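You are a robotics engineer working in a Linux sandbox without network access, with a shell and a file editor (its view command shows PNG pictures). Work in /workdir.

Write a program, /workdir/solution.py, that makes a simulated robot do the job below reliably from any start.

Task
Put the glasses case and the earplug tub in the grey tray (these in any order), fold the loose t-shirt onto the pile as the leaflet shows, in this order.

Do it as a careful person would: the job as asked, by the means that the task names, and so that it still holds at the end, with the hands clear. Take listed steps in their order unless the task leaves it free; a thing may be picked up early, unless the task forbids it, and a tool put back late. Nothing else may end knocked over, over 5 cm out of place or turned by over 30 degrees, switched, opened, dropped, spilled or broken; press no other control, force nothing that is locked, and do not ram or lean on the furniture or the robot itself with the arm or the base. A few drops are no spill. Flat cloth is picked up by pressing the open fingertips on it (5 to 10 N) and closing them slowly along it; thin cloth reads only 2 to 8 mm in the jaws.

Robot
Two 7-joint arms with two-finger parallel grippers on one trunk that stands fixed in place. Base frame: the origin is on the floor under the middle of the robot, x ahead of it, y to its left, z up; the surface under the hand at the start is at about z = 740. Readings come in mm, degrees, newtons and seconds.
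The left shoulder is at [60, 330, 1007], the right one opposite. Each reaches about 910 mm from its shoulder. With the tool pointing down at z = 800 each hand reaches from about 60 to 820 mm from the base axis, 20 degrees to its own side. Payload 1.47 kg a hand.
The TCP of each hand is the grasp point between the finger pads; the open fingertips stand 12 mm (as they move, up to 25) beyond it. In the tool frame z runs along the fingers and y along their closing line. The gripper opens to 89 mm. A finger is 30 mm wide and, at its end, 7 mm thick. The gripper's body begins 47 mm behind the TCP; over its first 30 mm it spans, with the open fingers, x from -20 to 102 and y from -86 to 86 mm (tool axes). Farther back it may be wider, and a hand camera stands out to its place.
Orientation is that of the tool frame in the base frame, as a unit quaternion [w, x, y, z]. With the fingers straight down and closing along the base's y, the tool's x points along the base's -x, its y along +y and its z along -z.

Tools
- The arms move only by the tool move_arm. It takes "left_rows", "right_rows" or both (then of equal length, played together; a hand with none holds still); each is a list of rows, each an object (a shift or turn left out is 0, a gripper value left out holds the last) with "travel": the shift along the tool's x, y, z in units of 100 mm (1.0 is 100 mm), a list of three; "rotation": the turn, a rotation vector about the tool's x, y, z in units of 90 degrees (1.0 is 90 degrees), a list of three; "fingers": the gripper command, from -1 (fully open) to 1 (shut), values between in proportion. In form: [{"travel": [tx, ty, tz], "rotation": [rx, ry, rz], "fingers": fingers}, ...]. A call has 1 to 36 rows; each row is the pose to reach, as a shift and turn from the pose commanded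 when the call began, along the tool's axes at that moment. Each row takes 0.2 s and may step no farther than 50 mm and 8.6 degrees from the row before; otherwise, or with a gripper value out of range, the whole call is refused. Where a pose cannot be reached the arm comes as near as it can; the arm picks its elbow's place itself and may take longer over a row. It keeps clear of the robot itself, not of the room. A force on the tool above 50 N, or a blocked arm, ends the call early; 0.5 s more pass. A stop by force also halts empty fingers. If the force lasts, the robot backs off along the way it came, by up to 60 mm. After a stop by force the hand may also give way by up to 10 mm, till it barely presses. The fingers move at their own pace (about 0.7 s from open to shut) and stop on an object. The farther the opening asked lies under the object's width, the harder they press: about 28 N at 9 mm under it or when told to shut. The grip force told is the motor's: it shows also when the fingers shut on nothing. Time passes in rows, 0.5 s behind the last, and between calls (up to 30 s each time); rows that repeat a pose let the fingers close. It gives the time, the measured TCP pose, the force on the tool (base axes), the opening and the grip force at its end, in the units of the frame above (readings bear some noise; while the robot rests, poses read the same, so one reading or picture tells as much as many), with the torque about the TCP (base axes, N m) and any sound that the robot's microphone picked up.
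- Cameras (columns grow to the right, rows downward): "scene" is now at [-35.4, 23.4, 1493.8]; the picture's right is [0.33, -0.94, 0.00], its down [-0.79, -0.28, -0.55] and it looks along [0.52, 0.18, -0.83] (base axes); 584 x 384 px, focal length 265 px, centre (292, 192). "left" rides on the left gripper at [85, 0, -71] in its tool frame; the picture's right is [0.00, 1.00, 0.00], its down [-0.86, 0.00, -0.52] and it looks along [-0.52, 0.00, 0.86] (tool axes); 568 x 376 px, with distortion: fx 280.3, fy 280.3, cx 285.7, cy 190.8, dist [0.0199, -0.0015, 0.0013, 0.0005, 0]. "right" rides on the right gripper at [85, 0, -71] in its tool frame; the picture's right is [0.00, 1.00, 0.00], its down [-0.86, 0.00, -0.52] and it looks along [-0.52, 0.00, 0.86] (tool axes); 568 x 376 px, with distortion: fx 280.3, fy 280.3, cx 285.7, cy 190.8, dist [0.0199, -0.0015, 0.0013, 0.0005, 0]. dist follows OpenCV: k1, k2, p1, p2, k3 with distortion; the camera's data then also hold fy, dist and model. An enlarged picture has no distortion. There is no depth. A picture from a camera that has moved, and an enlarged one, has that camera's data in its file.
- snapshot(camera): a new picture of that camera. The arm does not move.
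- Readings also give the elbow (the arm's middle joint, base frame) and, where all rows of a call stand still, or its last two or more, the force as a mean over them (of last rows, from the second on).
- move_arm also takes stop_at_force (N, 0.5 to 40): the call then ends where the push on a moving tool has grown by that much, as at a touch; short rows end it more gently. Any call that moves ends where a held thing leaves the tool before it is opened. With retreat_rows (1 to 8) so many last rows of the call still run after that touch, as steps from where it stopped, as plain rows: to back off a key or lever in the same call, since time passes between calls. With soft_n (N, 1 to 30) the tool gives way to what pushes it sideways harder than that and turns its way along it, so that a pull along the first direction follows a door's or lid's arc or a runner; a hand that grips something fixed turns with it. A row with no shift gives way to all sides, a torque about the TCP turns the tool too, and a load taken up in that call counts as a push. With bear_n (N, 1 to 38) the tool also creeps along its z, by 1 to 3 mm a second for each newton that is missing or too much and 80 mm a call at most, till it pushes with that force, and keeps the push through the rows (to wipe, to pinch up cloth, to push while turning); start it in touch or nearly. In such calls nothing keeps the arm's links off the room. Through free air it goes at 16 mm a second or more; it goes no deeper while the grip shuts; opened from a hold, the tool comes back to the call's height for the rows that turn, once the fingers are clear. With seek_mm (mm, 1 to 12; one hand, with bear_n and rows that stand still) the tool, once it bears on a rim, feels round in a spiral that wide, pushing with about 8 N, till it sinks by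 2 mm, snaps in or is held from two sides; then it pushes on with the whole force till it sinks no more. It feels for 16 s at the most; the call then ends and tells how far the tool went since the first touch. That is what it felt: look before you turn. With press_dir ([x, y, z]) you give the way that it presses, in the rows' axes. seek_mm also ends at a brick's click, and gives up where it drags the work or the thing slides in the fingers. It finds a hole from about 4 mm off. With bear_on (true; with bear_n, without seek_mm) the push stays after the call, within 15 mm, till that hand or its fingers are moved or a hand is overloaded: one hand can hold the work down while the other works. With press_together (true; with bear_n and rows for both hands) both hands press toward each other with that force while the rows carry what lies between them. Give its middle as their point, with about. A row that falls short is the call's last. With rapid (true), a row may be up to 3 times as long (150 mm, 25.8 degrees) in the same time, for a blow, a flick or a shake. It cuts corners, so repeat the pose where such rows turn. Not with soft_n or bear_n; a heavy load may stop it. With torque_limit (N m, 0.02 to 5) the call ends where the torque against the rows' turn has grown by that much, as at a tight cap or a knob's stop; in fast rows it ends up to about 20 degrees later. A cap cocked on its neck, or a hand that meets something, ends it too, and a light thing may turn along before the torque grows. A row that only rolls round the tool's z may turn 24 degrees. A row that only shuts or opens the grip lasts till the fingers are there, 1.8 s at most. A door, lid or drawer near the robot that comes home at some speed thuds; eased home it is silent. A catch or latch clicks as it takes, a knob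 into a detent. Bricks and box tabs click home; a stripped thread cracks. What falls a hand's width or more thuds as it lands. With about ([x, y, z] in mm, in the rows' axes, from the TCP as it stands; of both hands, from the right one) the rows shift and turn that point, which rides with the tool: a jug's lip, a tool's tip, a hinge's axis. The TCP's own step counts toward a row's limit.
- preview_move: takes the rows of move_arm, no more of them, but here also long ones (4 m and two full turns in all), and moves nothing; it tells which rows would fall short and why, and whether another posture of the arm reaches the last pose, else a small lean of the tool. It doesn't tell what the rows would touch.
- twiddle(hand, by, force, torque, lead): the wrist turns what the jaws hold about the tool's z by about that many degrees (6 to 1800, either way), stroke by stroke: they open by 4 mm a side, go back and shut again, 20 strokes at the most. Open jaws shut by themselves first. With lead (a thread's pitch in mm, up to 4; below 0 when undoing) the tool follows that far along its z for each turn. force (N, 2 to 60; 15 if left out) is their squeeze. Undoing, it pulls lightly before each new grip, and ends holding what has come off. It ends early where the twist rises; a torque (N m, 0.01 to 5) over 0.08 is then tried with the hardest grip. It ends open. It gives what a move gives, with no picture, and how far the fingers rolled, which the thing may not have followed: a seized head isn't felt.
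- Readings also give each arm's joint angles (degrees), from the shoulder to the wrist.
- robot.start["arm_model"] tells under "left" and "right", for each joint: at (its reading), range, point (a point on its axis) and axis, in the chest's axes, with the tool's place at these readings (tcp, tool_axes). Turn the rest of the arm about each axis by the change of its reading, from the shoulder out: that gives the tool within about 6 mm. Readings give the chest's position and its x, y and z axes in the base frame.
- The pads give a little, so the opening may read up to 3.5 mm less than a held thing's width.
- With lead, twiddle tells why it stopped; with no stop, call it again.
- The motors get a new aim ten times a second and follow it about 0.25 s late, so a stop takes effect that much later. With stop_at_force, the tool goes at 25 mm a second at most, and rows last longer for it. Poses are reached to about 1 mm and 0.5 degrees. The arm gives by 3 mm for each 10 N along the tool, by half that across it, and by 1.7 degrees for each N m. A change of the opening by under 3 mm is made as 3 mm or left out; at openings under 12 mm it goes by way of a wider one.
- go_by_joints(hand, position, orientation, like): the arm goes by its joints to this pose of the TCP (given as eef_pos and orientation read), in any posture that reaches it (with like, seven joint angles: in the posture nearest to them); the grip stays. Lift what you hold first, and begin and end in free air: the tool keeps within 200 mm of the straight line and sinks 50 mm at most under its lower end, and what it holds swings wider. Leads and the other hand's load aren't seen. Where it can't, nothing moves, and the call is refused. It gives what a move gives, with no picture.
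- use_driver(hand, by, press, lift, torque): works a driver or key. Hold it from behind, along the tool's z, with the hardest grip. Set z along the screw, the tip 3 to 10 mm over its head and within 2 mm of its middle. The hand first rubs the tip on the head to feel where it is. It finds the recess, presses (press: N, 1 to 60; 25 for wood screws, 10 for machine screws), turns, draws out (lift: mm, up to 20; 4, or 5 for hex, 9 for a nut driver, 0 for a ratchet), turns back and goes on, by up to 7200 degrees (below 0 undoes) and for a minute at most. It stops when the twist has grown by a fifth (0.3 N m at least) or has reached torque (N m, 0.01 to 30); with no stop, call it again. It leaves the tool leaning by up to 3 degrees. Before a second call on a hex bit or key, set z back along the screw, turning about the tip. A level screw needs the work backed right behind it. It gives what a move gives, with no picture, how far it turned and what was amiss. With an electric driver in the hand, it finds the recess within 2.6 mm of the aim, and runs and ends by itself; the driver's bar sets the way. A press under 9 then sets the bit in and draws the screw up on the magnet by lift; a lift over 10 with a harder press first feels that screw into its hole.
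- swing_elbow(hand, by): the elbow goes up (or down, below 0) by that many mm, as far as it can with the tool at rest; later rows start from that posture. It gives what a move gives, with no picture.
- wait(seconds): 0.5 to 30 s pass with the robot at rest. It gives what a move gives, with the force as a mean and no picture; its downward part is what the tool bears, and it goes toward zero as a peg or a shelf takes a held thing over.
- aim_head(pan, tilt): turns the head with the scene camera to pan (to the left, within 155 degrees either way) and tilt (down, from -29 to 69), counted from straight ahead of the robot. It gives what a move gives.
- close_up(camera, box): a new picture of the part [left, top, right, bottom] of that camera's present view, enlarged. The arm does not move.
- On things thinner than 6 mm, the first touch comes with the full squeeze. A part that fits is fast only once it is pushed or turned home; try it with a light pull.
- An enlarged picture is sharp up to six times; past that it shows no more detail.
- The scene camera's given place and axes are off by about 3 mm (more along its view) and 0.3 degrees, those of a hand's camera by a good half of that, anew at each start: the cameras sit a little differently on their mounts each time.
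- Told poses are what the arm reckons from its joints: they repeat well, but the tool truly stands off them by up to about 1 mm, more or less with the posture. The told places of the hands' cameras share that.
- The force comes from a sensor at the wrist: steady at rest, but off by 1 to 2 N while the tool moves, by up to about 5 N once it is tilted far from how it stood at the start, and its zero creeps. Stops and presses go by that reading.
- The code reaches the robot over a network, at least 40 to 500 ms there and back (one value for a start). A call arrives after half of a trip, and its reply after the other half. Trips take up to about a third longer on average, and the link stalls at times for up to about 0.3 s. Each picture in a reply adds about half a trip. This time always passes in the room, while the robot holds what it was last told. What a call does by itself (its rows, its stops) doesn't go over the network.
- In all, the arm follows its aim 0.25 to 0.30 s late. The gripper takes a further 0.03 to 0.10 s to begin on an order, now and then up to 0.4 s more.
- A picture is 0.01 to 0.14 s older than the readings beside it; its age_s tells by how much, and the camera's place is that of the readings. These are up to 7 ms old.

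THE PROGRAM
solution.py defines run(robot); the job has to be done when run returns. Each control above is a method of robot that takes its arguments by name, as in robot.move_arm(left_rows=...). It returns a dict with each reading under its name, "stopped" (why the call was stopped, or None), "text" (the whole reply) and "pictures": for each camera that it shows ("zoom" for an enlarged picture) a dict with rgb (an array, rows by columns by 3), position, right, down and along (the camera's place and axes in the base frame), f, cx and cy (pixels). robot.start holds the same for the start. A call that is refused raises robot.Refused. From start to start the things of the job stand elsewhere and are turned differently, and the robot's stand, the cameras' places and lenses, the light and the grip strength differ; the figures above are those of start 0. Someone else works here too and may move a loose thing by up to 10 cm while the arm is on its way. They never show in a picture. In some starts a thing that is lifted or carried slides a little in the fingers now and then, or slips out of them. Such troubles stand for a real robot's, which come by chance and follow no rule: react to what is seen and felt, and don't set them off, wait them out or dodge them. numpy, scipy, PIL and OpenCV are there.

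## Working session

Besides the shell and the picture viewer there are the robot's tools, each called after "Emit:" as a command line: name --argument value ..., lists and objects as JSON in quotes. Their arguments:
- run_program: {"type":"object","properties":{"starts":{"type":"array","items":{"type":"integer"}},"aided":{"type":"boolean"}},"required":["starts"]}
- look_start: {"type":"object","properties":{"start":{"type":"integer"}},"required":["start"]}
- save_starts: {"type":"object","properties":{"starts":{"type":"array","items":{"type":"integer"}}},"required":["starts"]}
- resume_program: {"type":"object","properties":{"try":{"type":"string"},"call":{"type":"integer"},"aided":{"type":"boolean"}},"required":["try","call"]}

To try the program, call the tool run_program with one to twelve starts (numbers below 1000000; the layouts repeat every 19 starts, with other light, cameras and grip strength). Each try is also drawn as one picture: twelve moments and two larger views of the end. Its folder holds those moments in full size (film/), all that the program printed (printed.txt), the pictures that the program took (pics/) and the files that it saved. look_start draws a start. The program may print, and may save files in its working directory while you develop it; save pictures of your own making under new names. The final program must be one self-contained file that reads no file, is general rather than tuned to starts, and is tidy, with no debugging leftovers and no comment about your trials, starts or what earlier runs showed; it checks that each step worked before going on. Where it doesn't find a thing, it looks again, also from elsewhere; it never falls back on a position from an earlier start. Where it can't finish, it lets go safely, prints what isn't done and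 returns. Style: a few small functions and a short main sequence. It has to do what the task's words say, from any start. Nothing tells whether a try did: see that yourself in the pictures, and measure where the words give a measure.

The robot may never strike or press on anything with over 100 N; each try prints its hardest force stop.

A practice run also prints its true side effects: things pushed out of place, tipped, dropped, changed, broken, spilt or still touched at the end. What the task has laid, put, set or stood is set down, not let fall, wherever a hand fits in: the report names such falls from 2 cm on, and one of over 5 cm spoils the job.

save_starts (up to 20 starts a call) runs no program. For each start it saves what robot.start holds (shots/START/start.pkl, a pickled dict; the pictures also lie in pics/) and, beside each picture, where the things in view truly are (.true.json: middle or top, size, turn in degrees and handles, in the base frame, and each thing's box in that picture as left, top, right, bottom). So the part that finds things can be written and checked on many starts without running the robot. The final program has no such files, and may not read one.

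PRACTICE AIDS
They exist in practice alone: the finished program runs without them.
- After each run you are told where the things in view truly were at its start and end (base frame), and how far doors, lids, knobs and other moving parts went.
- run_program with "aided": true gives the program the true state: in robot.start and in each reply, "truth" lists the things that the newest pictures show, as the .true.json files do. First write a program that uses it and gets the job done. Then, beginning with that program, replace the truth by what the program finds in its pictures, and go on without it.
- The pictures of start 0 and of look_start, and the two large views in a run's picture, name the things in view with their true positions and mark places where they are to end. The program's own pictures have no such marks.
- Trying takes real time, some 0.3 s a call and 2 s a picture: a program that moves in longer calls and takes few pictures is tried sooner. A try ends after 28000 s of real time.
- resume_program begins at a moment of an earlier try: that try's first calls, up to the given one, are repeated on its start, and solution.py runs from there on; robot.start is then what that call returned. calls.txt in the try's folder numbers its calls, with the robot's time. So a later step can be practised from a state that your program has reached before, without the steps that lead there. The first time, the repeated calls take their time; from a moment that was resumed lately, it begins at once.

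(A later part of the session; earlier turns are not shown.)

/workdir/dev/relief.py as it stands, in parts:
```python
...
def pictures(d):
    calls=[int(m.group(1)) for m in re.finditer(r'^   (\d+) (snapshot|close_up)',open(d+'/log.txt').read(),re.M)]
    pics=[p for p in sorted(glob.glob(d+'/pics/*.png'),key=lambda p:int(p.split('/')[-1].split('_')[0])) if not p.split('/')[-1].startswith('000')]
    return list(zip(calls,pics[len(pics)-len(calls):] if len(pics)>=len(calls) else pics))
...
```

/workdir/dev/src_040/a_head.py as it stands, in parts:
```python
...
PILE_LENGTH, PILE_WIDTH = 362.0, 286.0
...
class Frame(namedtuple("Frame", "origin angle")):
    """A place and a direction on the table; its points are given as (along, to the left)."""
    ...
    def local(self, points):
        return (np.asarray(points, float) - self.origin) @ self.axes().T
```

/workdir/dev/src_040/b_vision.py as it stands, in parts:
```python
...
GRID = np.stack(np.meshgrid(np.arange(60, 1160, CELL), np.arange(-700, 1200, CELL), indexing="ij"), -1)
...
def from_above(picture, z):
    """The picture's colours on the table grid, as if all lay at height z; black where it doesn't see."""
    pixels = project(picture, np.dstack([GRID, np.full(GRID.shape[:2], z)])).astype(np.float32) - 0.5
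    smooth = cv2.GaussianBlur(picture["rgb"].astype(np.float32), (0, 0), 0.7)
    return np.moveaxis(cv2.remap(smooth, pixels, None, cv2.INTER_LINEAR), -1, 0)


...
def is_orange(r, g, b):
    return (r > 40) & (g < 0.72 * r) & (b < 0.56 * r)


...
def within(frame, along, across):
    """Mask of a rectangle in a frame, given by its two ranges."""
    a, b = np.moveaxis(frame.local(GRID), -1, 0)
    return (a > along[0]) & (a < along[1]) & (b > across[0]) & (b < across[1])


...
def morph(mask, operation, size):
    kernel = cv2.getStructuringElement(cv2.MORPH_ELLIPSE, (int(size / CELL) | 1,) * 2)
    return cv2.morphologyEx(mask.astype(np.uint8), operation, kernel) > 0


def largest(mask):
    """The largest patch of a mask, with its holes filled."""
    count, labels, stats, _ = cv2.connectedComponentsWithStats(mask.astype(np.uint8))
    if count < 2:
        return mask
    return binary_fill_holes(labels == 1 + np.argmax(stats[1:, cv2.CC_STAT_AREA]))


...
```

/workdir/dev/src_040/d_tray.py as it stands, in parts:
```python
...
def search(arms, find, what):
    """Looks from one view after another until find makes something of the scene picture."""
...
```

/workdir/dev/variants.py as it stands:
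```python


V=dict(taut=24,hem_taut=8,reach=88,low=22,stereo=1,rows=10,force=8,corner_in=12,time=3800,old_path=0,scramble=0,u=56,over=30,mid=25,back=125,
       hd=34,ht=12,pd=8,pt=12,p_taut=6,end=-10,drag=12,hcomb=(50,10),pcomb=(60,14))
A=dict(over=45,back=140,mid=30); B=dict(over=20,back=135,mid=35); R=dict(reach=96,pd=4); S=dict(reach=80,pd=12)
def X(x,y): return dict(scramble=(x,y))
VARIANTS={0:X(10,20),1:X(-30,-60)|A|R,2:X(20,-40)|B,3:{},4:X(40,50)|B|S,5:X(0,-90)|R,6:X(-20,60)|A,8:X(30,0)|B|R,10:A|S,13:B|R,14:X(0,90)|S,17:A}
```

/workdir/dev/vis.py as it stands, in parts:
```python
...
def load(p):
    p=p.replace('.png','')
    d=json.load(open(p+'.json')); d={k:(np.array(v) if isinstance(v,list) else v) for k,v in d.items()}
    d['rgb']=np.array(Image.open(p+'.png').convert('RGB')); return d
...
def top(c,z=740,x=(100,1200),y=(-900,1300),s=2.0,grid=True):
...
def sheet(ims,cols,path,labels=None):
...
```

View /tmp/a1.png

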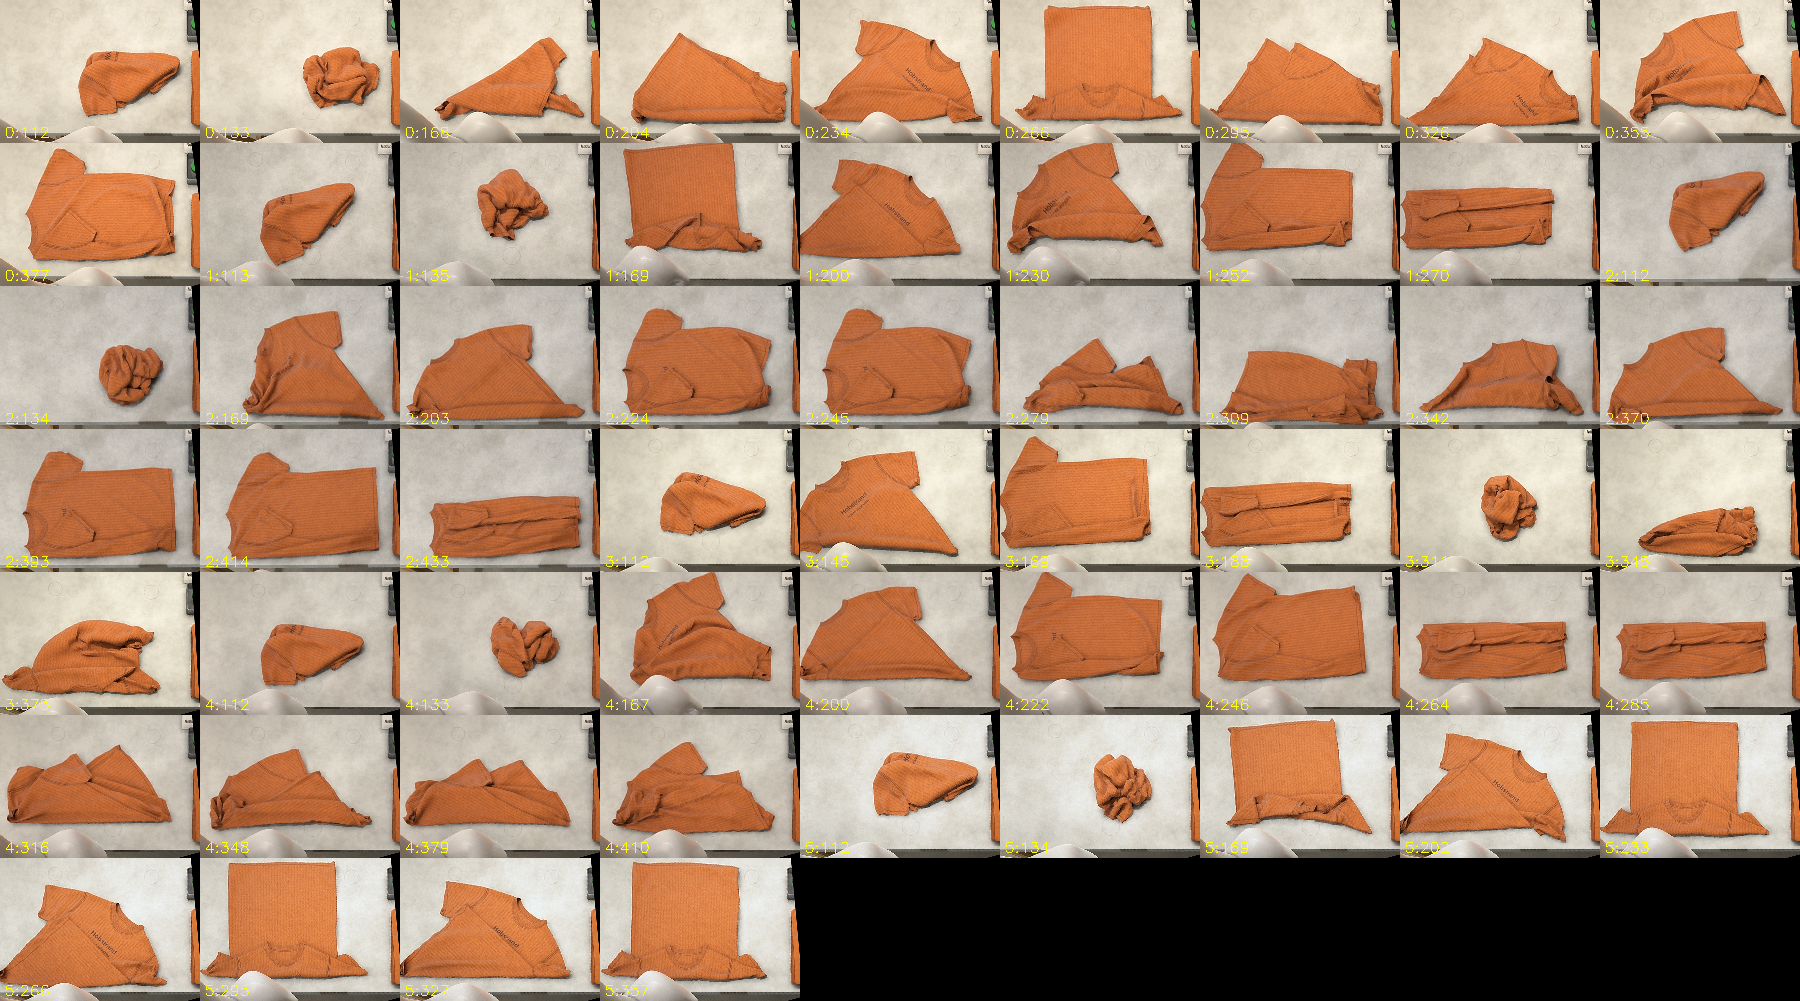

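View /tmp/a.png

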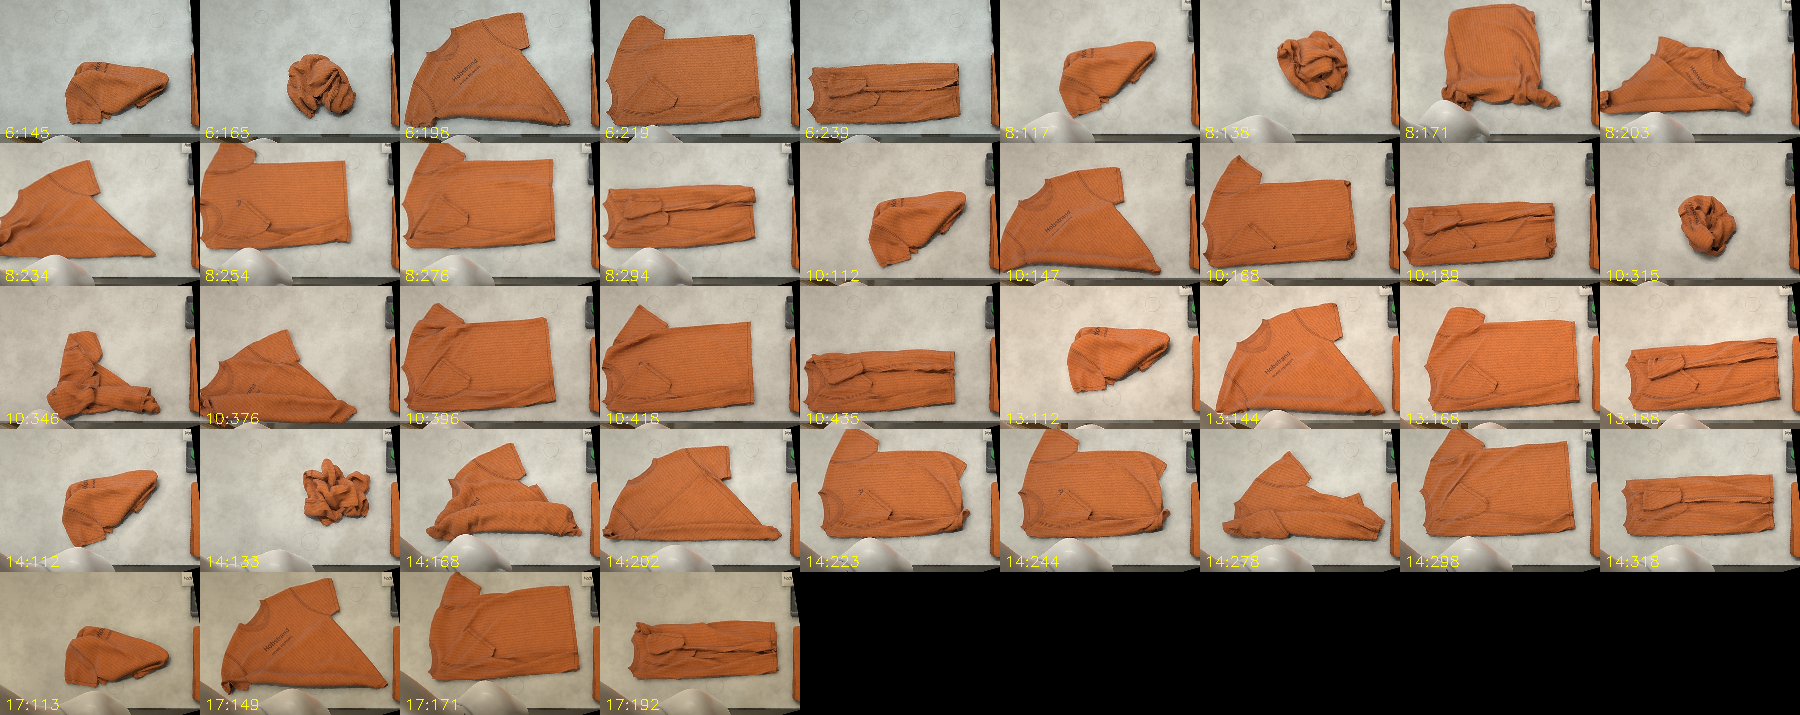

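```bash
cd /workdir; cat dev/strips.py; python3 dev/strips.py 040; grep -n "find_shirt\|is_face_up\|near_side\|  ends\|  collar" runs/040_start{0,1,2,3,4,6,8,10,13,14,17}/log.txt | grep -v None | cut -c1-190
```

```text
import sys,re,time,glob,pickle; sys.path.insert(0,'/workdir/dev')
import numpy as np, cv2
from vis import load, sheet, top
from relief import pictures
src=''.join(open(f).read() for f in sorted(glob.glob('/workdir/dev/src/[a-y]_*.py')))+open('/workdir/dev/variants.py').read()
G={'_log':lambda *a:None}; exec(src,G); globals().update({k:v for k,v in G.items() if k not in('load','sheet','pictures','__name__')})
ims=[];L=[]
for d in sorted(sum([glob.glob(f'/workdir/runs/{r}_start*') for r in sys.argv[1].split(',')],[]),key=lambda d:(d.split('_')[0],int(d.split('start')[-1]))):
    log=open(d+'/log.txt').read(); P=pictures(d); S=pickle.load(open(d+'/steps.pkl','rb'))
    o,a=next(v['frames'][0] for v in S.values() if v['frames']); pile=Frame(np.array(o),a)
    for k,v in S.items():
        at=int(k.split('@')[1])
        if k.startswith('fold_far_side'):
            shirt=Frame(np.array(v['frames'][1][0]),v['frames'][1][1]); Z0=[p for c,p in P if c<=at and 'zoom' in p][-1]; Z1=[p for c,p in P if c>at and 'zoom' in p]
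            if not Z1: continue
            out=d.split('/')[-1]+f' at {shirt.origin.round()} {shirt.angle:.0f}'
            for z in (Z0,Z1[0]):
                al,ac=shirt.local(GRID[cloth_mask(load(z),pile)]).T; st=(70,200,360,520,650)
                try:
                    n=np.array([ac[np.abs(al-v)<12].min() for v in st]); f=np.array([ac[np.abs(al-v)<12].max() for v in st])
                except ValueError: continue
                out+=f' near {n.round().astype(int)}' if z==Z0 else f' far {f.round().astype(int)} w {(f-n).round().astype(int)}'
            m=re.search(r'sides\': (\[.*?\])',log[log.index(f'> fold_far_side @{at}'):]); print(out,m.group(1) if m else '')
            for z in (Z0,Z1[0]): ims.append(top(load(z),z=744,x=(shirt.origin[0]-200,shirt.origin[0]+(400 if z==Z0 else 200)),y=(shirt.origin[1]-730,shirt.origin[1]+30),s=2.6,grid=False))
            b=ims.pop(); ims[-1]=np.vstack([ims[-1],b]); L.append(d.split('/')[-1])
sheet(ims,6,'/tmp/a.png',L)
040_start1 at [448. 741.] -90 near [-129 -124 -113  -96 -106] far [141 146 151 150 146] w [260 264 262 246 242] 
040_start2 at [488. 667.] -85 near [-126 -129 -134 -133 -133] far [124 120 126 119 108] w [242 247 256 241 229] 
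040_start3 at [448. 741.] -86 near [-131 -130 -135 -134 -117] far [140 137 139 132 115] w [267 265 273 266 232] 
040_start4 at [418. 721.] -83 near [-113 -126 -144 -152 -151] far [143 133 114  91  78] w [249 250 250 234 217] 
040_start6 at [464. 732.] -86 near [-132 -137 -141 -142 -137] far [127 123 123 119 107] w [249 253 261 258 240] 
040_start8 at [459. 727.] -87 near [-131 -139 -142 -140 -131] far [133 131 132 129 114] w [265 266 273 265 237] 
040_start10 at [466. 725.] -87 near [-125 -123 -121 -122 -121] far [144 143 148 145 130] w [262 261 267 262 245] 
040_start10 at [454. 727.] -86 near [-123 -134 -139 -135 -131] far [138 132 130 126 107] w [262 266 270 259 236] 
040_start13 at [466. 776.] -85 near [-136 -138 -137 -142 -142] far [146 146 139 147 147] w [277 283 277 287 277] 
040_start14 at [443. 742.] -84 near [-132 -142 -155 -162 -159] far [125 117 113  99  88] w [254 258 265 261 246] 
040_start17 at [433. 770.] -83 near [-129 -139 -144 -149 -148] far [135 112 100  91  71] w [256 250 244 248 230] 
runs/040_start0/log.txt:426:  = find_shirt F([643. 659.],-133.8)
runs/040_start0/log.txt:427:  = is_face_up 
runs/040_start1/log.txt:274:  = find_shirt F([663. 616.],-134.6)
runs/040_start1/log.txt:275:  = is_face_up 
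runs/040_start1/log.txt:300:  = find_shirt F([448. 741.],-89.7)
runs/040_start1/log.txt:309:  near_side [-126. -100.] {'left': array([126., 275.]), 'right': array([661., 205.])}
runs/040_start1/log.txt:330:  ends {'left': array([566.,  88.]), 'right': array([375.,  96.])}
runs/040_start1/log.txt:336:  collar [-10.  -3.] 266.0 199.32507943199172
runs/040_start2/log.txt:241:  = find_shirt F([657. 600.],-136.5)
runs/040_start2/log.txt:242:  = is_face_up 
runs/040_start2/log.txt:444:  = find_shirt F([631. 628.],-133.3)
runs/040_start2/log.txt:445:  = is_face_up 
runs/040_start2/log.txt:471:  = find_shirt F([497. 683.],-85.8)
runs/040_start2/log.txt:495:  = find_shirt F([488. 667.],-85.5)
runs/040_start2/log.txt:504:  near_side [-129. -135.] {'left': array([123., 275.]), 'right': array([663., 219.])}
runs/040_start2/log.txt:527:  ends {'left': array([631.,  23.]), 'right': array([444.,  24.])}
runs/040_start2/log.txt:533:  collar [-35.  -1.] 242.0 195.12697257587624
runs/040_start3/log.txt:174:  = find_shirt F([656. 608.],-141.4)
runs/040_start3/log.txt:175:  = is_face_up 
runs/040_start3/log.txt:200:  = find_shirt F([448. 741.],-86.4)
runs/040_start3/log.txt:209:  near_side [-133. -133.] {'left': array([130., 275.]), 'right': array([659., 207.])}
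runs/040_start3/log.txt:230:  ends {'left': array([577.,  89.]), 'right': array([374.,  95.])}
runs/040_start3/log.txt:236:  collar [ 2. -1.] 266.0 211.62778920976135
runs/040_start4/log.txt:238:  = find_shirt F([618. 653.],-135.0)
runs/040_start4/log.txt:239:  = is_face_up 
runs/040_start4/log.txt:263:  = find_shirt F([442. 737.],-89.3)
runs/040_start4/log.txt:289:  = find_shirt F([418. 721.],-82.6)
runs/040_start4/log.txt:298:  near_side [-124. -160.] {'left': array([125., 275.]), 'right': array([651., 199.])}
runs/040_start6/log.txt:239:  = find_shirt F([729. 580.],-141.1)
runs/040_start6/log.txt:240:  = is_face_up 
runs/040_start6/log.txt:263:  = find_shirt F([464. 732.],-86.1)
runs/040_start6/log.txt:272:  near_side [-137. -142.] {'left': array([122., 275.]), 'right': array([654., 213.])}
runs/040_start6/log.txt:295:  ends {'left': array([583.,  80.]), 'right': array([392.,  74.])}
runs/040_start6/log.txt:301:  collar [4. 9.] 250.0 198.35618099126356
runs/040_start8/log.txt:284:  = find_shirt F([532. 703.],-128.4)
runs/040_start8/log.txt:285:  = is_face_up 
runs/040_start8/log.txt:308:  = find_shirt F([449. 753.],-86.6)
runs/040_start8/log.txt:333:  = find_shirt F([459. 727.],-86.8)
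runs/040_start8/log.txt:342:  near_side [-139. -139.] {'left': array([137., 275.]), 'right': array([666., 201.])}
runs/040_start8/log.txt:363:  ends {'left': array([579.,  78.]), 'right': array([381.,  78.])}
runs/040_start8/log.txt:369:  collar [-17.  -1.] 260.0 206.02708457228405
runs/040_start10/log.txt:177:  = find_shirt F([694. 588.],-141.2)
runs/040_start10/log.txt:178:  = is_face_up 
runs/040_start10/log.txt:201:  = find_shirt F([466. 725.],-86.8)
runs/040_start10/log.txt:210:  near_side [-124. -120.] {'left': array([133., 275.]), 'right': array([659., 199.])}
runs/040_start10/log.txt:233:  ends {'left': array([608.,  69.]), 'right': array([404.,  73.])}
runs/040_start10/log.txt:239:  collar [-26.   1.] 268.0 211.90330794551488
runs/040_start10/log.txt:456:  = find_shirt F([504. 687.],-124.1)
runs/040_start10/log.txt:457:  = is_face_up 
runs/040_start10/log.txt:480:  = find_shirt F([463. 724.],-84.5)
runs/040_start10/log.txt:505:  = find_shirt F([454. 727.],-85.7)
runs/040_start10/log.txt:514:  near_side [-135. -134.] {'left': array([155., 275.]), 'right': array([668., 211.])}
runs/040_start10/log.txt:535:  ends {'left': array([587.,  69.]), 'right': array([388.,  74.])}
runs/040_start10/log.txt:541:  collar [-19.   5.] 262.0 206.49233754013954
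runs/040_start13/log.txt:174:  = find_shirt F([704. 666.],-139.4)
runs/040_start13/log.txt:175:  = is_face_up 
runs/040_start13/log.txt:200:  = find_shirt F([466. 776.],-85.1)
runs/040_start13/log.txt:209:  near_side [-137. -143.] {'left': array([135., 275.]), 'right': array([667., 188.])}
runs/040_start13/log.txt:231:  ends {'left': array([638., 129.]), 'right': array([406., 118.])}
runs/040_start13/log.txt:237:  collar [-36.  13.] 270.0 240.3034649582032
runs/040_start14/log.txt:240:  = find_shirt F([619. 657.],-137.8)
runs/040_start14/log.txt:241:  = is_face_up 
runs/040_start14/log.txt:333:  = find_shirt F([397. 709.],-107.6)
runs/040_start14/log.txt:334:  = is_face_up 
runs/040_start14/log.txt:357:  = find_shirt F([443. 742.],-84.3)
runs/040_start14/log.txt:366:  near_side [-139. -168.] {'left': array([139., 275.]), 'right': array([664., 223.])}
runs/040_start14/log.txt:389:  ends {'left': array([569.,  89.]), 'right': array([368.,  86.])}
runs/040_start14/log.txt:395:  collar [6. 9.] 250.0 208.32134330969808
runs/040_start17/log.txt:177:  = find_shirt F([632. 670.],-137.3)
runs/040_start17/log.txt:178:  = is_face_up 
runs/040_start17/log.txt:202:  = find_shirt F([433. 770.],-83.5)
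runs/040_start17/log.txt:211:  near_side [-136. -153.] {'left': array([114., 275.]), 'right': array([635., 227.])}
runs/040_start17/log.txt:234:  ends {'left': array([560., 154.]), 'right': array([374., 136.])}
runs/040_start17/log.txt:240:  collar [ 3. 27.] 244.0 194.8531170315072
```

View /tmp/a.png

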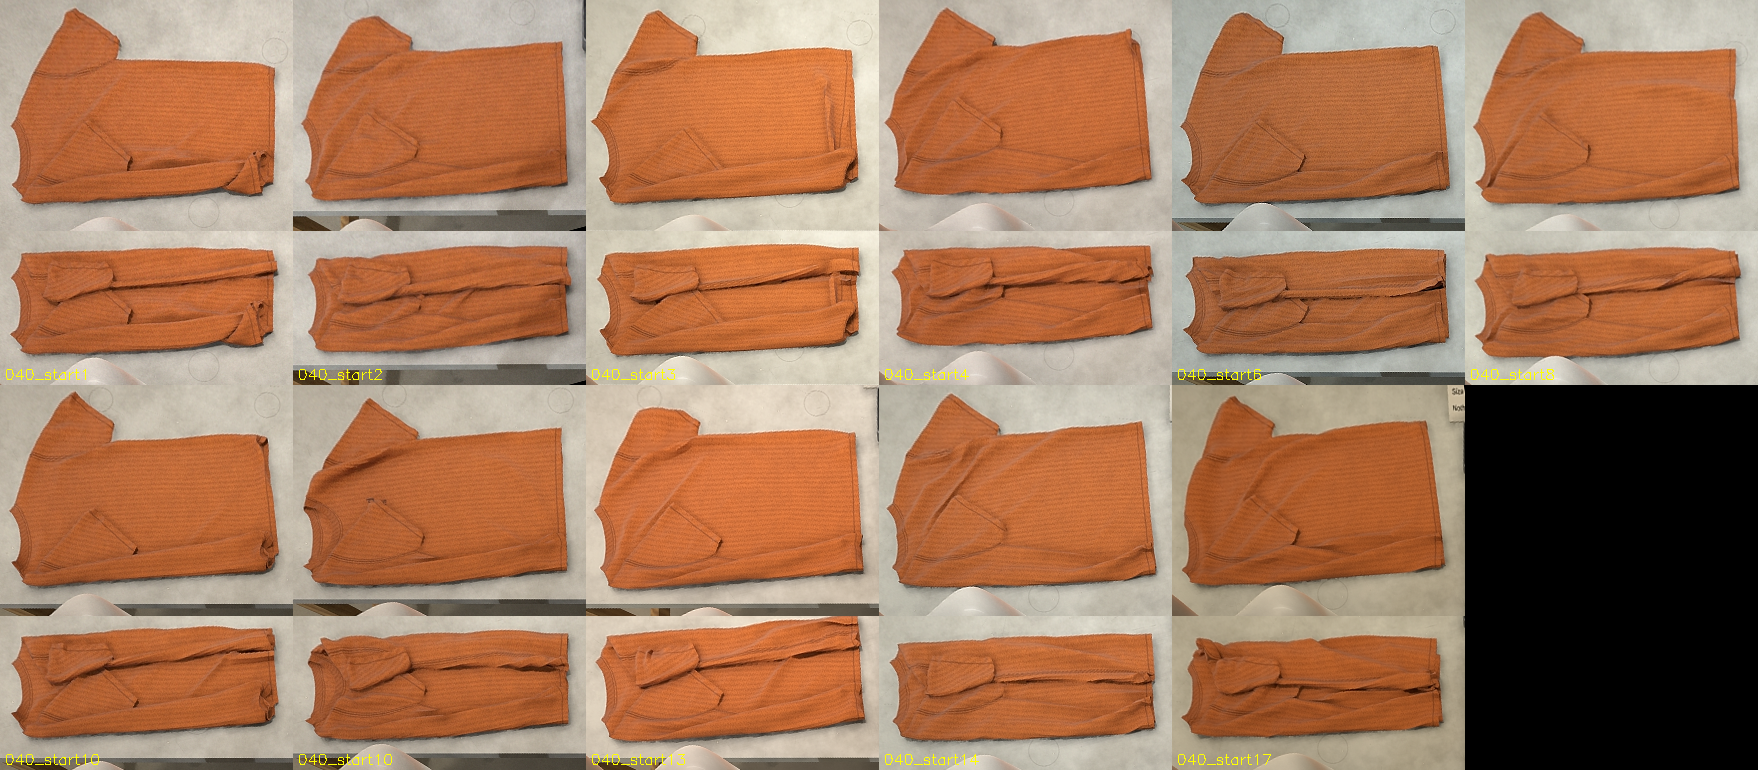

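```bash
cd /workdir; cat dev/hemoff.py; cat dev/vis.py | head -60; cat dev/relief.py | head -30; sed -n '/> fold_hem/,/> smooth_down/p' runs/040_start13/log.txt | cut -c1-220
```

```text
import sys,re,glob,pickle,numpy as np
for d in sorted(sum([glob.glob(f'/workdir/runs/{r}_start*') for r in sys.argv[1].split(',')],[]),key=lambda d:(d.split('_')[0],int(d.split('start')[-1]))):
    L=open(d+'/log.txt').read(); o,a=next(v['frames'][0] for v in pickle.load(open(d+'/steps.pkl','rb')).values() if v['frames'])
    V=eval(re.search(r'^start \d+ (.*)',L,re.M).group(1))
    for m in re.finditer(r'> lay_on_pile @\d+ F.*?\) F\(\[ *(\S+) +(\S+)\],(\S+)\)',L):
        c=np.array([float(m.group(1)),float(m.group(2))]); an=np.radians(float(m.group(3))); u=np.array([np.cos(an),np.sin(an)])
        rest=L[m.end():]; out=d.split('/')[-1]+f" reach{V.get('reach')} pd{V.get('pd')} {V.get('hcomb')} {V.get('pcomb')}"
        k=rest.find('  first'); 
        if k<0: continue
        t=re.findall(r'truth (.*)',rest[:k])
        if t: t=eval(t[0]); out+=' packet: neck %d hem %d %d'%tuple((np.array(p[:2])-c)@u for p in (t['neck'],*t['own_corners'][:2]))
        t=re.findall(r'truth (.*)',rest[k:]); k2=rest.find('stereo pile'); t=re.findall(r'truth (.*)',rest[k2:])
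        if t: t=eval(t[0]); out+=' | pile: neck %d hem %d %d'%tuple(p[0]-o[0] for p in (t['neck'],*t['own_corners'][:2]))
        out+=' jaws '+' / '.join(re.findall(r'(?:first|lifted) (\S+ \S+)',rest[:k2]))+' span %.0f'%float(re.findall(r'hanging \S+ (\S+)',rest)[0]) if 'hanging' in rest else ''
        print(out)
import numpy as np, cv2, json
from PIL import Image
def load(p):
    p=p.replace('.png','')
    d=json.load(open(p+'.json')); d={k:(np.array(v) if isinstance(v,list) else v) for k,v in d.items()}
    d['rgb']=np.array(Image.open(p+'.png').convert('RGB')); return d
def project(c,P):
    d=np.asarray(P,float)-c['position']; z=d@c['along']; z=np.where(z>1,z,np.nan)
    x=d@c['right']/z; y=d@c['down']/z
    if 'dist' in c:
        k1,k2,p1,p2,k3=c['dist']; r2=x*x+y*y; r2=np.where(r2<4,r2,np.nan); s=1+k1*r2+k2*r2*r2+k3*r2**3
        x,y=x*s+2*p1*x*y+p2*(r2+2*x*x), y*s+p1*(r2+2*y*y)+2*p2*x*y
    return np.stack([c['cx']+c['f']*x,c['cy']+c.get('fy',c['f'])*y],-1)
def top(c,z=740,x=(100,1200),y=(-900,1300),s=2.0,grid=True):
    X,Y=np.meshgrid(np.arange(x[1],x[0],-s),np.arange(y[1],y[0],-s),indexing='ij')
    uv=np.nan_to_num(project(c,np.stack([X,Y,np.full_like(X,z)],-1)),nan=-10).astype(np.float32)-0.5
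    im=cv2.remap(c['rgb'],uv[...,0],uv[...,1],cv2.INTER_CUBIC)
    if grid:
        o=im.copy()
        for gx in range(int(np.ceil(x[0]/100))*100,int(x[1]),100):
            r=int((x[1]-gx)/s); cv2.line(o,(0,r),(im.shape[1],r),(0,255,255),1)
        for gy in range(int(np.ceil(y[0]/100))*100,int(y[1]),100):
            r=int((y[1]-gy)/s); cv2.line(o,(r,0),(r,im.shape[0]),(0,255,255),1)
        im=cv2.addWeighted(im,0.75,o,0.25,0)
        for gx in range(int(np.ceil(x[0]/100))*100,int(x[1]),100):
            cv2.putText(im,str(gx),(0,int((x[1]-gx)/s)),0,0.4,(0,0,255),1)
        for gy in range(int(np.ceil(y[0]/100))*100,int(y[1]),100):
            cv2.putText(im,str(gy),(int((y[1]-gy)/s),10),0,0.4,(0,0,255),1)
    return im
def sheet(ims,cols,path,labels=None):
    h=max(i.shape[0] for i in ims); w=max(i.shape[1] for i in ims); rows=-(-len(ims)//cols)
    S=np.zeros((rows*h,cols*w,3),np.uint8)
    for k,i in enumerate(ims):
        i=np.ascontiguousarray(i).copy()
        if labels: cv2.putText(i,str(labels[k]),(4,i.shape[0]-6),0,0.5,(255,255,0),1)
        S[k//cols*h:k//cols*h+i.shape[0],k%cols*w:k%cols*w+i.shape[1]]=i
    Image.fromarray(S).save(path)
"""relief.py RUN name starts [mm/px] -> /tmp/b.png : picture and stereo height map"""
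import sys,glob,re,pickle; sys.path.insert(0,'/workdir/dev')
from vis import *
def pictures(d):
    calls=[int(m.group(1)) for m in re.finditer(r'^   (\d+) (snapshot|close_up)',open(d+'/log.txt').read(),re.M)]
    pics=[p for p in sorted(glob.glob(d+'/pics/*.png'),key=lambda p:int(p.split('/')[-1].split('_')[0])) if not p.split('/')[-1].startswith('000')]
    return list(zip(calls,pics[len(pics)-len(calls):] if len(pics)>=len(calls) else pics))
def relief(cs,x,y,z0,s=1.5):
    X,Y=np.meshgrid(np.arange(x[1],x[0],-s),np.arange(y[1],y[0],-s),indexing='ij'); zs=np.arange(z0-6,z0+76,2.0); cost=[]; rgbs=[]
    G=[]
    for c in cs:
        g=np.log(c['rgb'].astype(np.float32).sum(2)+30); g=cv2.GaussianBlur(g,(0,0),0.6); g=g-cv2.GaussianBlur(g,(0,0),4); G.append(g/np.sqrt(cv2.GaussianBlur(g*g,(0,0),4)+1e-5))
    for z in zs:
        W=[];R=[]
        for c,g in zip(cs,G):
            uv=np.nan_to_num(project(c,np.stack([X,Y,np.full_like(X,z)],-1)),nan=-10).astype(np.float32)-0.5
            W.append(cv2.remap(g,uv,None,cv2.INTER_CUBIC)); R.append(cv2.remap(c['rgb'],uv,None,cv2.INTER_CUBIC))
        cost.append(cv2.GaussianBlur(np.var(W,axis=0),(0,0),3.0)); rgbs.append(np.median(R,axis=0).astype(np.uint8))
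    k=cv2.medianBlur(np.argmin(cost,0).astype(np.uint8),7); rgb=np.take_along_axis(np.array(rgbs),k[None,...,None].astype(int),0)[0]
    return zs[k]-z0,rgb
if __name__=='__main__':
    run,name=sys.argv[1:3]; S=float(sys.argv[4]) if len(sys.argv)>4 else 1.5; ims=[];L=[]
    for st in sys.argv[3].split(','):
        d=f'/workdir/runs/{st}' if 'start' in st else f'/workdir/runs/{run}_start{st}'
        for nm in name.split(','):
          for at in re.findall(rf'stereo {nm} (\d+)',open(d+'/log.txt').read()):
            cs=[load(p) for c,p in pictures(d) if c>int(at)][:4]; m=np.mean([c['position'] for c in cs],0)
            if nm=='pile': cx,cy=m[0],m[1]-155; x,y,z0=(cx-220,cx+220),(cy-190,cy+190),779
            elif nm=='packet': cx,cy=m[0]-150,m[1]; x,y,z0=(cx-180,cx+180),(cy-220,cy+220),740
            else: cx,cy=m[0]-150,m[1]-20; x,y,z0=(cx-180,cx+180),(cy-370,cy+380),740
> fold_hem @152 F([ 501. -108.],-0.1)
> measure_strip @152 F([ 501. -108.],-0.1)
   153 move_arm n1 t=329.8 rt=1420 |l [452. 658. 912.] F[ 0. -0.  0.] w39.6 J[-42.   3.  -2. 128.  23.  37.  34.] |r [555. 109. 911.] F[-1.  1. -1.] w39.6 J[ 45.  30.   1.  89. -20.  48. -37.]   
   154 move_arm n12 t=333.1 rt=1424 |l [ 449.  400. 1053.] F[ 0.  0. -0.] w39.6 J[-26. -17.  13. 120.   4.  77.  -4.] |r [ 451. -250. 1054.] F[-0.  1. -0.] w39.6 J[ 28. -16. -14. 119.  -4.  77.   5.]   
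   155 move_arm n8 t=335.5 rt=1427 |l [ 282.  701. 1079.] F[ 0. -0.  0.] w39.6 J[-44.  -9. -14. 108.  -2.  81. -18.] |r [ 290. -450. 1124.] F[ 0.  1. -1.] w39.6 J[ 12. -46. -22. 125. -16.  98.   4.]   
   156 aim_head 
   157 snapshot scene
      truth {'top_z': 777.0, 'own_corners': [[611.0, 100.0, 753.0], [467.0, 96.0, 749.0], [540.0, 585.0, 745.0], [546.0, 657.0, 762.0]], 'neck': [472.0, 752.0, 742.0]}
   158 close_up scene
      truth {'top_z': 777.0, 'own_corners': [[611.0, 100.0, 753.0], [467.0, 96.0, 749.0], [540.0, 585.0, 745.0], [546.0, 657.0, 762.0]], 'neck': [472.0, 752.0, 742.0]}
   159 move_arm n8 t=340.5 rt=1434 |l [ 451.  400. 1053.] F[ 0. -0.  0.] w39.6 J[-25. -16.  13. 119.   3.  77.  -3.] |r [ 450. -250. 1054.] F[-0.  1. -0.] w39.6 J[ 26. -16. -13. 119.  -3.  77.   5.]   
  size 688 290
  = measure_strip (F([499. 429.],-84.9))
   160 move_arm n9 t=344.0 rt=1438 |l [647.  99. 896.] F[ 0. -0.  0.] w39.6 J[  4.  37.  25.  80. -16.  66.  36.] |r [419.  84. 893.] F[-0.  0. -0.] w39.6 J[ 46.  19.   4. 105.  -2.  56.  45.]   
   161 snapshot left
   162 snapshot right
  ends {'left': array([638., 129.]), 'right': array([406., 118.])}
   163 move_arm n4 t=346.7 rt=1445 |l [641. 100. 781.] F[ 0. -0.  1.] w47.5 J[ 12.  49.  20.  78. -28.  64.  45.] |r [409.  88. 780.] F[-0.  0. -0.] w47.5 J[ 40.  26.   8. 119.  11.  28.  33.]   
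   164 move_arm n8 t=349.1 rt=1472 |l [641. 100. 767.] F[-1. -3.  7.] w48.2 J[ 11.  50.  20.  78. -28.  62.  45.] |r [409.  92. 768.] F[-3. -3.  8.] w47.9 J[ 41.  28.   8. 118.  11.  27.  33.]   
   165 move_arm n10 t=352.0 rt=1524 |l [639. 125. 768.] F[ 1. -2.  7.] w5.0 J[  9.  48.  19.  82. -28.  61.  44.] |r [408. 116. 767.] F[ 0. -2.  7.] w7.2 J[ 43.  30.   8. 114.  10.  27.  36.]   
   166 move_arm n24 t=358.5 rt=1643 |l [ 587.  -48. 1068.] F[ 0. -0.  0.] w4.7 J[ 20.  35.  27.  57. -16.  84.  43.] |r [ 347.  -50. 1070.] F[-0.  1. -1.] w4.7 J[ 40. -15.   4. 116.   1.  80.  44.]   
   167 snapshot left
  collar [-36.  13.] 270.0 240.3034649582032
   168 move_arm n13 t=362.5 rt=1717 |l [561. 212. 790.] F[ 0. -0.  0.] w5.0 J[ -7.  25.  21. 118. -14.  40.  28.] |r [321. 194. 790.] F[ 0.  0. -0.] w4.7 J[ 55.  35.  10. 100.  -8.  46.  64.]   
   169 move_arm n3 t=363.9 rt=1748 |l [559. 232. 790.] F[ 0. -0.  0.] w40.3 J[ -9.  24.  21. 119. -14.  39.  25.] |r [320. 214. 790.] F[-0.  1.  0.] w40.0 J[56. 38. 10. 95. -8. 48. 65.]   
   170 move_arm n9 t=366.6 rt=1787 |l [554. 291. 839.] F[ 0. -0.  0.] w40.3 J[-16.  16.  21. 121.  -8.  44.  15.] |r [314. 272. 839.] F[ 0.  1. -0.] w40.0 J[60. 44. 10. 74. -8. 62. 67.]   
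   171 move_arm n2 t=368.0 rt=1790 |l [555. 291. 914.] F[0. 0. 0.] w40.3 J[-17.   9.  22. 116.  -4.  56.  12.] |r [314. 273. 915.] F[-0.  1.  0.] w40.0 J[61. 40. 10. 69. -7. 71. 66.]   
  = fold_hem (F([433. 298.],-85.6),220.00)
> lay_on_pile @171 F([ 501. -108.],-0.1) F([433. 298.],-85.6) 220.00
   172 move_arm n1 t=369.1 rt=1791 |l [554. 292. 913.] F[ 0. -0.  0.] w40.3 J[-17.   9.  22. 116.  -4.  56.  12.] |r [314. 273. 913.] F[-0.  1. -0.] w40.0 J[61. 40. 10. 69. -7. 71. 66.]   
   173 move_arm n13 t=372.5 rt=1796 |l [ 449.  399. 1054.] F[ 0.  0. -0.] w40.3 J[-27. -17.  14. 120.   4.  77.  -4.] |r [ 452. -250. 1056.] F[-0.  1. -0.] w40.0 J[ 26. -16. -12. 118.  -3.  78.   4.]   
  stereo packet 173 446.94121539741377 118.54069399096934
   174 move_arm n8 t=374.9 rt=1799 |l [ 362.   78. 1122.] F[ 1. -0.  0.] w40.3 J[-13. -39.  41. 120.  18.  76.  23.]   
   175 snapshot left
   176 move_arm n2 t=376.7 rt=1802 |l [ 420.   79. 1123.] F[0. 0. 0.] w40.3 J[-19. -29.  45. 114.  14.  71.  22.]   
   177 snapshot left
   178 move_arm n2 t=378.7 rt=1805 |l [ 419.  158. 1123.] F[ 0. -1.  0.] w40.3 J[-16. -34.  33. 121.  14.  72.  12.]   
   179 snapshot left
   180 move_arm n2 t=380.3 rt=1808 |l [ 360.  158. 1122.] F[ 0.  0. -0.] w40.3 J[-12. -46.  30. 128.  18.  77.  12.]   
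   181 snapshot left
   182 snapshot scene
      truth {'top_z': 816.0, 'own_corners': [[536.0, 231.0, 759.0], [380.0, 227.0, 758.0], [497.0, 118.0, 745.0], [501.0, 201.0, 749.0]], 'neck': [431.0, 288.0, 742.0]}
   183 move_arm n6 t=383.3 rt=1813 |l [ 452.  400. 1055.] F[ 0. -1.  1.] w40.3 J[-25. -16.  13. 119.   4.  77.  -4.] |r [ 451. -250. 1054.] F[-0.  1. -1.] w40.0 J[ 26. -16. -12. 119.  -4.  77.   5.]   
   184 move_arm n15 t=387.3 rt=1826 |l [546. 255. 779.] F[ 0. -0.  0.] w87.5 J[-16.  22.  22. 126.   8.  32.   2.] |r [324. 238. 780.] F[-0.  1. -1.] w88.6 J[ 60.  53.  10.  68. -14.  71.  69.]   
   185 move_arm n8 t=390.2 rt=1870 |l [547. 251. 760.] F[0. 1. 4.] w88.6 J[-15.  25.  21. 126.   6.  29.   3.] |r [325. 235. 760.] F[-0.  2.  3.] w88.6 J[ 60.  53.  10.  71. -14.  67.  69.]   
   186 move_arm n10 t=393.8 rt=1975 |l [552. 209. 772.] F[-1.  2.  9.] w10.4 J[-11.  25.  21. 124.   6.  30.   8.] |r [329. 194. 771.] F[1. 3. 9.] w9.7 J[ 57.  45.  10.  85. -15.  62.  69.]   
  first 10.4 9.7
   187 move_arm n9 t=396.6 rt=2048 |l [553. 136. 948.] F[ 0. -0. -0.] w9.4 J[  4.  13.  20. 104.  -5.  64.  29.] |r [336. 117. 947.] F[ 0.  1. -0.] w9.4 J[ 45.  12.  14. 105.  -3.  64.  56.]   
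  lifted 9.4 9.4
   188 move_arm n8 t=399.2 rt=2097 |l [ 566.   28. 1140.] F[-1. -0. -0.] w9.4 J[ 18.  26.  22.  56. -10.  96.  40.] |r [ 342.   10. 1140.] F[ 0.  1. -1.] w9.4 J[39. -6. 11. 95.  1. 91. 45.]   
  hanging 276.0 226.0 9.4 9.4
   189 move_arm n15 t=403.0 rt=2177 |l [ 280.    6. 1124.] F[ 0. -1. -1.] w8.3 J[ 18. -19.  30. 107.  10.  89. 137.] |r [ 281. -220. 1124.] F[-1.  2. -1.] w8.6 J[ 44. -44. -10. 127.  -7.  97. -54.]   
   190 move_arm n28 t=409.5 rt=2341 |l [600.   3. 827.] F[-1. -1.  1.] w8.6 J[ 15.  42.  22.  84. -17.  58. 130.] |r [ 598. -221.  826.] F[-2.  2.  1.] w8.6 J[ 35.  28. -27. 108.  17.  49. -90.]   
   191 move_arm n3 t=410.9 rt=2371 |l [620.   4. 826.] F[-0. -0.  0.] w40.0 J[ 16.  45.  21.  78. -17.  60. 129.] |r [ 618. -221.  825.] F[-0.  1. -1.] w40.0 J[ 34.  31. -26. 102.  17.  51. -90.]   
   192 move_arm n10 t=413.7 rt=2423 |l [688.   5. 874.] F[-0. -0. -0.] w40.0 J[ 18.  53.  19.  56. -16.  69. 124.] |r [ 688. -221.  875.] F[-0.  0. -1.] w40.0 J[ 28.  40. -26.  79.  18.  64. -90.]   
   193 move_arm n1 t=415.6 rt=2426 |l [686.   7. 912.] F[ 0. -0.  0.] w40.0 J[ 17.  49.  19.  57. -15.  70. 124.] |r [ 689. -222.  914.] F[-0.  1. -1.] w40.0 J[ 27.  38. -26.  75.  17.  70. -90.]   
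> smooth_down @193 F([ 501. -108.],-0.1)
```

```bash
cd /workdir; cat > dev/packets.py <<'EOF'
"""packets.py RUNS -> /tmp/a.png : mid-fold hand picture, packet with its frame, and pile"""
import sys,re,glob,pickle; sys.path.insert(0,'/workdir/dev')
import numpy as np, cv2
from vis import load, sheet, top
from relief import pictures
src=''.join(open(f).read() for f in sorted(glob.glob('/workdir/dev/src/[a-y]_*.py')))+open('/workdir/dev/variants.py').read()
G={'_log':lambda *a:None}; exec(src,G); globals().update({k:v for k,v in G.items() if k not in('load','sheet','pictures','__name__')})
ims=[];L=[]
for d in sorted(sum([glob.glob(f'/workdir/runs/{r}_start*') for r in sys.argv[1].split(',')],[]),key=lambda d:(d.split('_')[0],int(d.split('start')[-1]))):
    log=open(d+'/log.txt').read(); P=pictures(d); S=pickle.load(open(d+'/steps.pkl','rb'))
    for k,v in S.items():
        if not k.startswith('lay_on_pile'): continue
        at=int(k.split('@')[1]); pile,collar=(Frame(np.array(o),a) for o,a in v['frames'][:2])
        mid=load([p for c,p in P if c<=at and 'left' in p][-1]); pk=[load(p) for c,p in P if c>at][:4]
        gx=max(441,pile.origin[0]-32); X=(gx-210,gx+210); Y=(-130,330); s=2
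        def px(p): return (int((Y[1]-p[1])/s),int((X[1]-p[0])/s))
        a=top(mid,z=745,x=X,y=Y,s=s,grid=False); b=top(pk[1],z=760,x=X,y=Y,s=s,grid=False)
        for im in (a,b):
            for u in (-130,0,130): cv2.line(im,px(collar.at((0,u))),px(collar.at((400,u))),(0,0,255),1)
        out=''
        for pic,z in ((mid,745),(pk[1],755)):
            m=largest(morph(is_orange(*from_above(pic,z))&within(collar,(-30,400),(-200,200))&~within(pile,(-215,235),(-200,PILE_WIDTH/2+2)),cv2.MORPH_OPEN,6)); al,ac=collar.local(GRID[m]).T
            out+=' | '+' '.join('%4d/%3d'%((ac[np.abs(al-v)<8].min()+ac[np.abs(al-v)<8].max())/2,np.ptp(ac[np.abs(al-v)<8])) if (np.abs(al-v)<8).any() else '-' for v in (60,130,200,270,320))
        n=re.search(r'numbers (\[.*?\])',log[log.index(f'> lay_on_pile @{at}'):])
        print(d.split('/')[-1].ljust(12),'off %4d'%(collar.origin[0]-gx),out,n.group(1) if n else '')
        ims.append(np.hstack([a,b])); L.append(d.split('/')[-1])
sheet(ims,4,'/tmp/a.png',L)
EOF
python3 dev/packets.py 039,040
```

```text
039_start0   off  -26  |   -3/254   -4/260   -7/269  -13/276 - |    1/248    0/270    0/279    0/282 - 
039_start1   off   10  |    2/248    0/256  -35/326  -34/328   18/224 |    0/260    2/266    4/274    3/278    1/278 
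039_start2   off  -12  |    0/234   -5/240  -36/322  -20/297   34/198 |    0/272    9/258    4/264    0/266    2/274 
039_start3   off    5  |    0/260    0/262   -1/268   -1/268   11/244 |    0/264   -1/270    0/270    0/268    1/264 
039_start4   off   -2  |    0/256   -4/262   -8/274  -35/326   10/234 |   -4/266   -3/264   -1/276   -7/286   -2/264 
039_start5   off    7  |    2/256    0/264   -1/268  -31/336  -14/306 |    3/254    4/258    6/272    4/278    3/282 
039_start6   off   -2  |    0/262    0/268   -2/268   -1/266    1/264 |    3/266    2/268    4/274    3/276    2/274 
039_start8   off  -15  |   -1/260  -36/324  -38/320  -37/318   22/198 |    3/275   -5/258   -9/266   -8/272   -5/262 
039_start8   off  -14  |   -1/254   -2/254  -37/324  -34/322    2/250 |    3/256    4/262    2/276    3/278    4/286 
039_start10  off  -21  |   -1/258   -9/269  -38/320  -39/319   18/204 |   -1/296   -2/290   -2/292   -9/300   -4/274 
039_start13  off  -20  |   -3/254   -3/264   -8/282   62/135 - |    1/276    5/270    0/282   68/148 - 
039_start14  off  -18  |   -2/250   -5/258   -6/264   -8/262    5/230 |   -2/250    0/270    1/275   -3/272   13/245 
039_start17  off    4  |    3/240  -12/274  -37/324  -98/195 - |    7/256   10/260    5/274  -68/135 - 
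040_start1   off  -10  |    0/264   -2/258  -10/266  -13/272  -17/282 |    1/256   -3/256  -11/268   -8/274   -7/270 [-179.  183. -149.  131.]
040_start2   off  -35  |   -1/241   -9/245  -15/255  -21/265   15/193 |   -2/239   -4/247   -6/257  -10/269  -15/269 [-167.  177. -167.  123.]
040_start3   off    2  |    2/262   -1/266   -2/268   -1/268   15/238 |    5/256    1/264    7/276   11/278   10/272 [-167.  179. -141.  141.]
040_start6   off    3  |    1/248   -1/240  -26/298  -36/324  -11/282 |    5/244    2/240    1/250    1/260    0/262 [-179.  179. -139.  139.]
040_start8   off  -17  |    0/258   -3/258   -9/260  -12/268    8/226 |    2/254   -2/260   -2/266   -4/272   -7/272 [-173.  183. -167.  129.]
040_start10  off  -25  |   -2/267   -6/271  -11/272  -13/268   26/190 |    0/262   -5/264   -9/265  -11/265  -11/264 [-177.  169. -155.  133.]
040_start10  off  -18  |   -2/258   -8/264  -38/322  -36/322    5/236 |    0/254   -7/266   -8/266   -8/276   -6/272 
040_start13  off  -35  |   -4/265   -8/278  -16/289  -28/303 - |   -6/263   -2/282   -4/301   79/126 - [-169.  175. -187.  143.]
040_start14  off    6  |    0/246   -1/248   -5/262  -37/324 - |    2/246    2/256    0/266   -1/272 - [-167.  163. -139.  137.]
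040_start17  off    3  |    0/238    0/248  -11/273  -38/320 - |    2/244    1/246    0/254   -4/271 - [-173.  175. -141.  145.]
```

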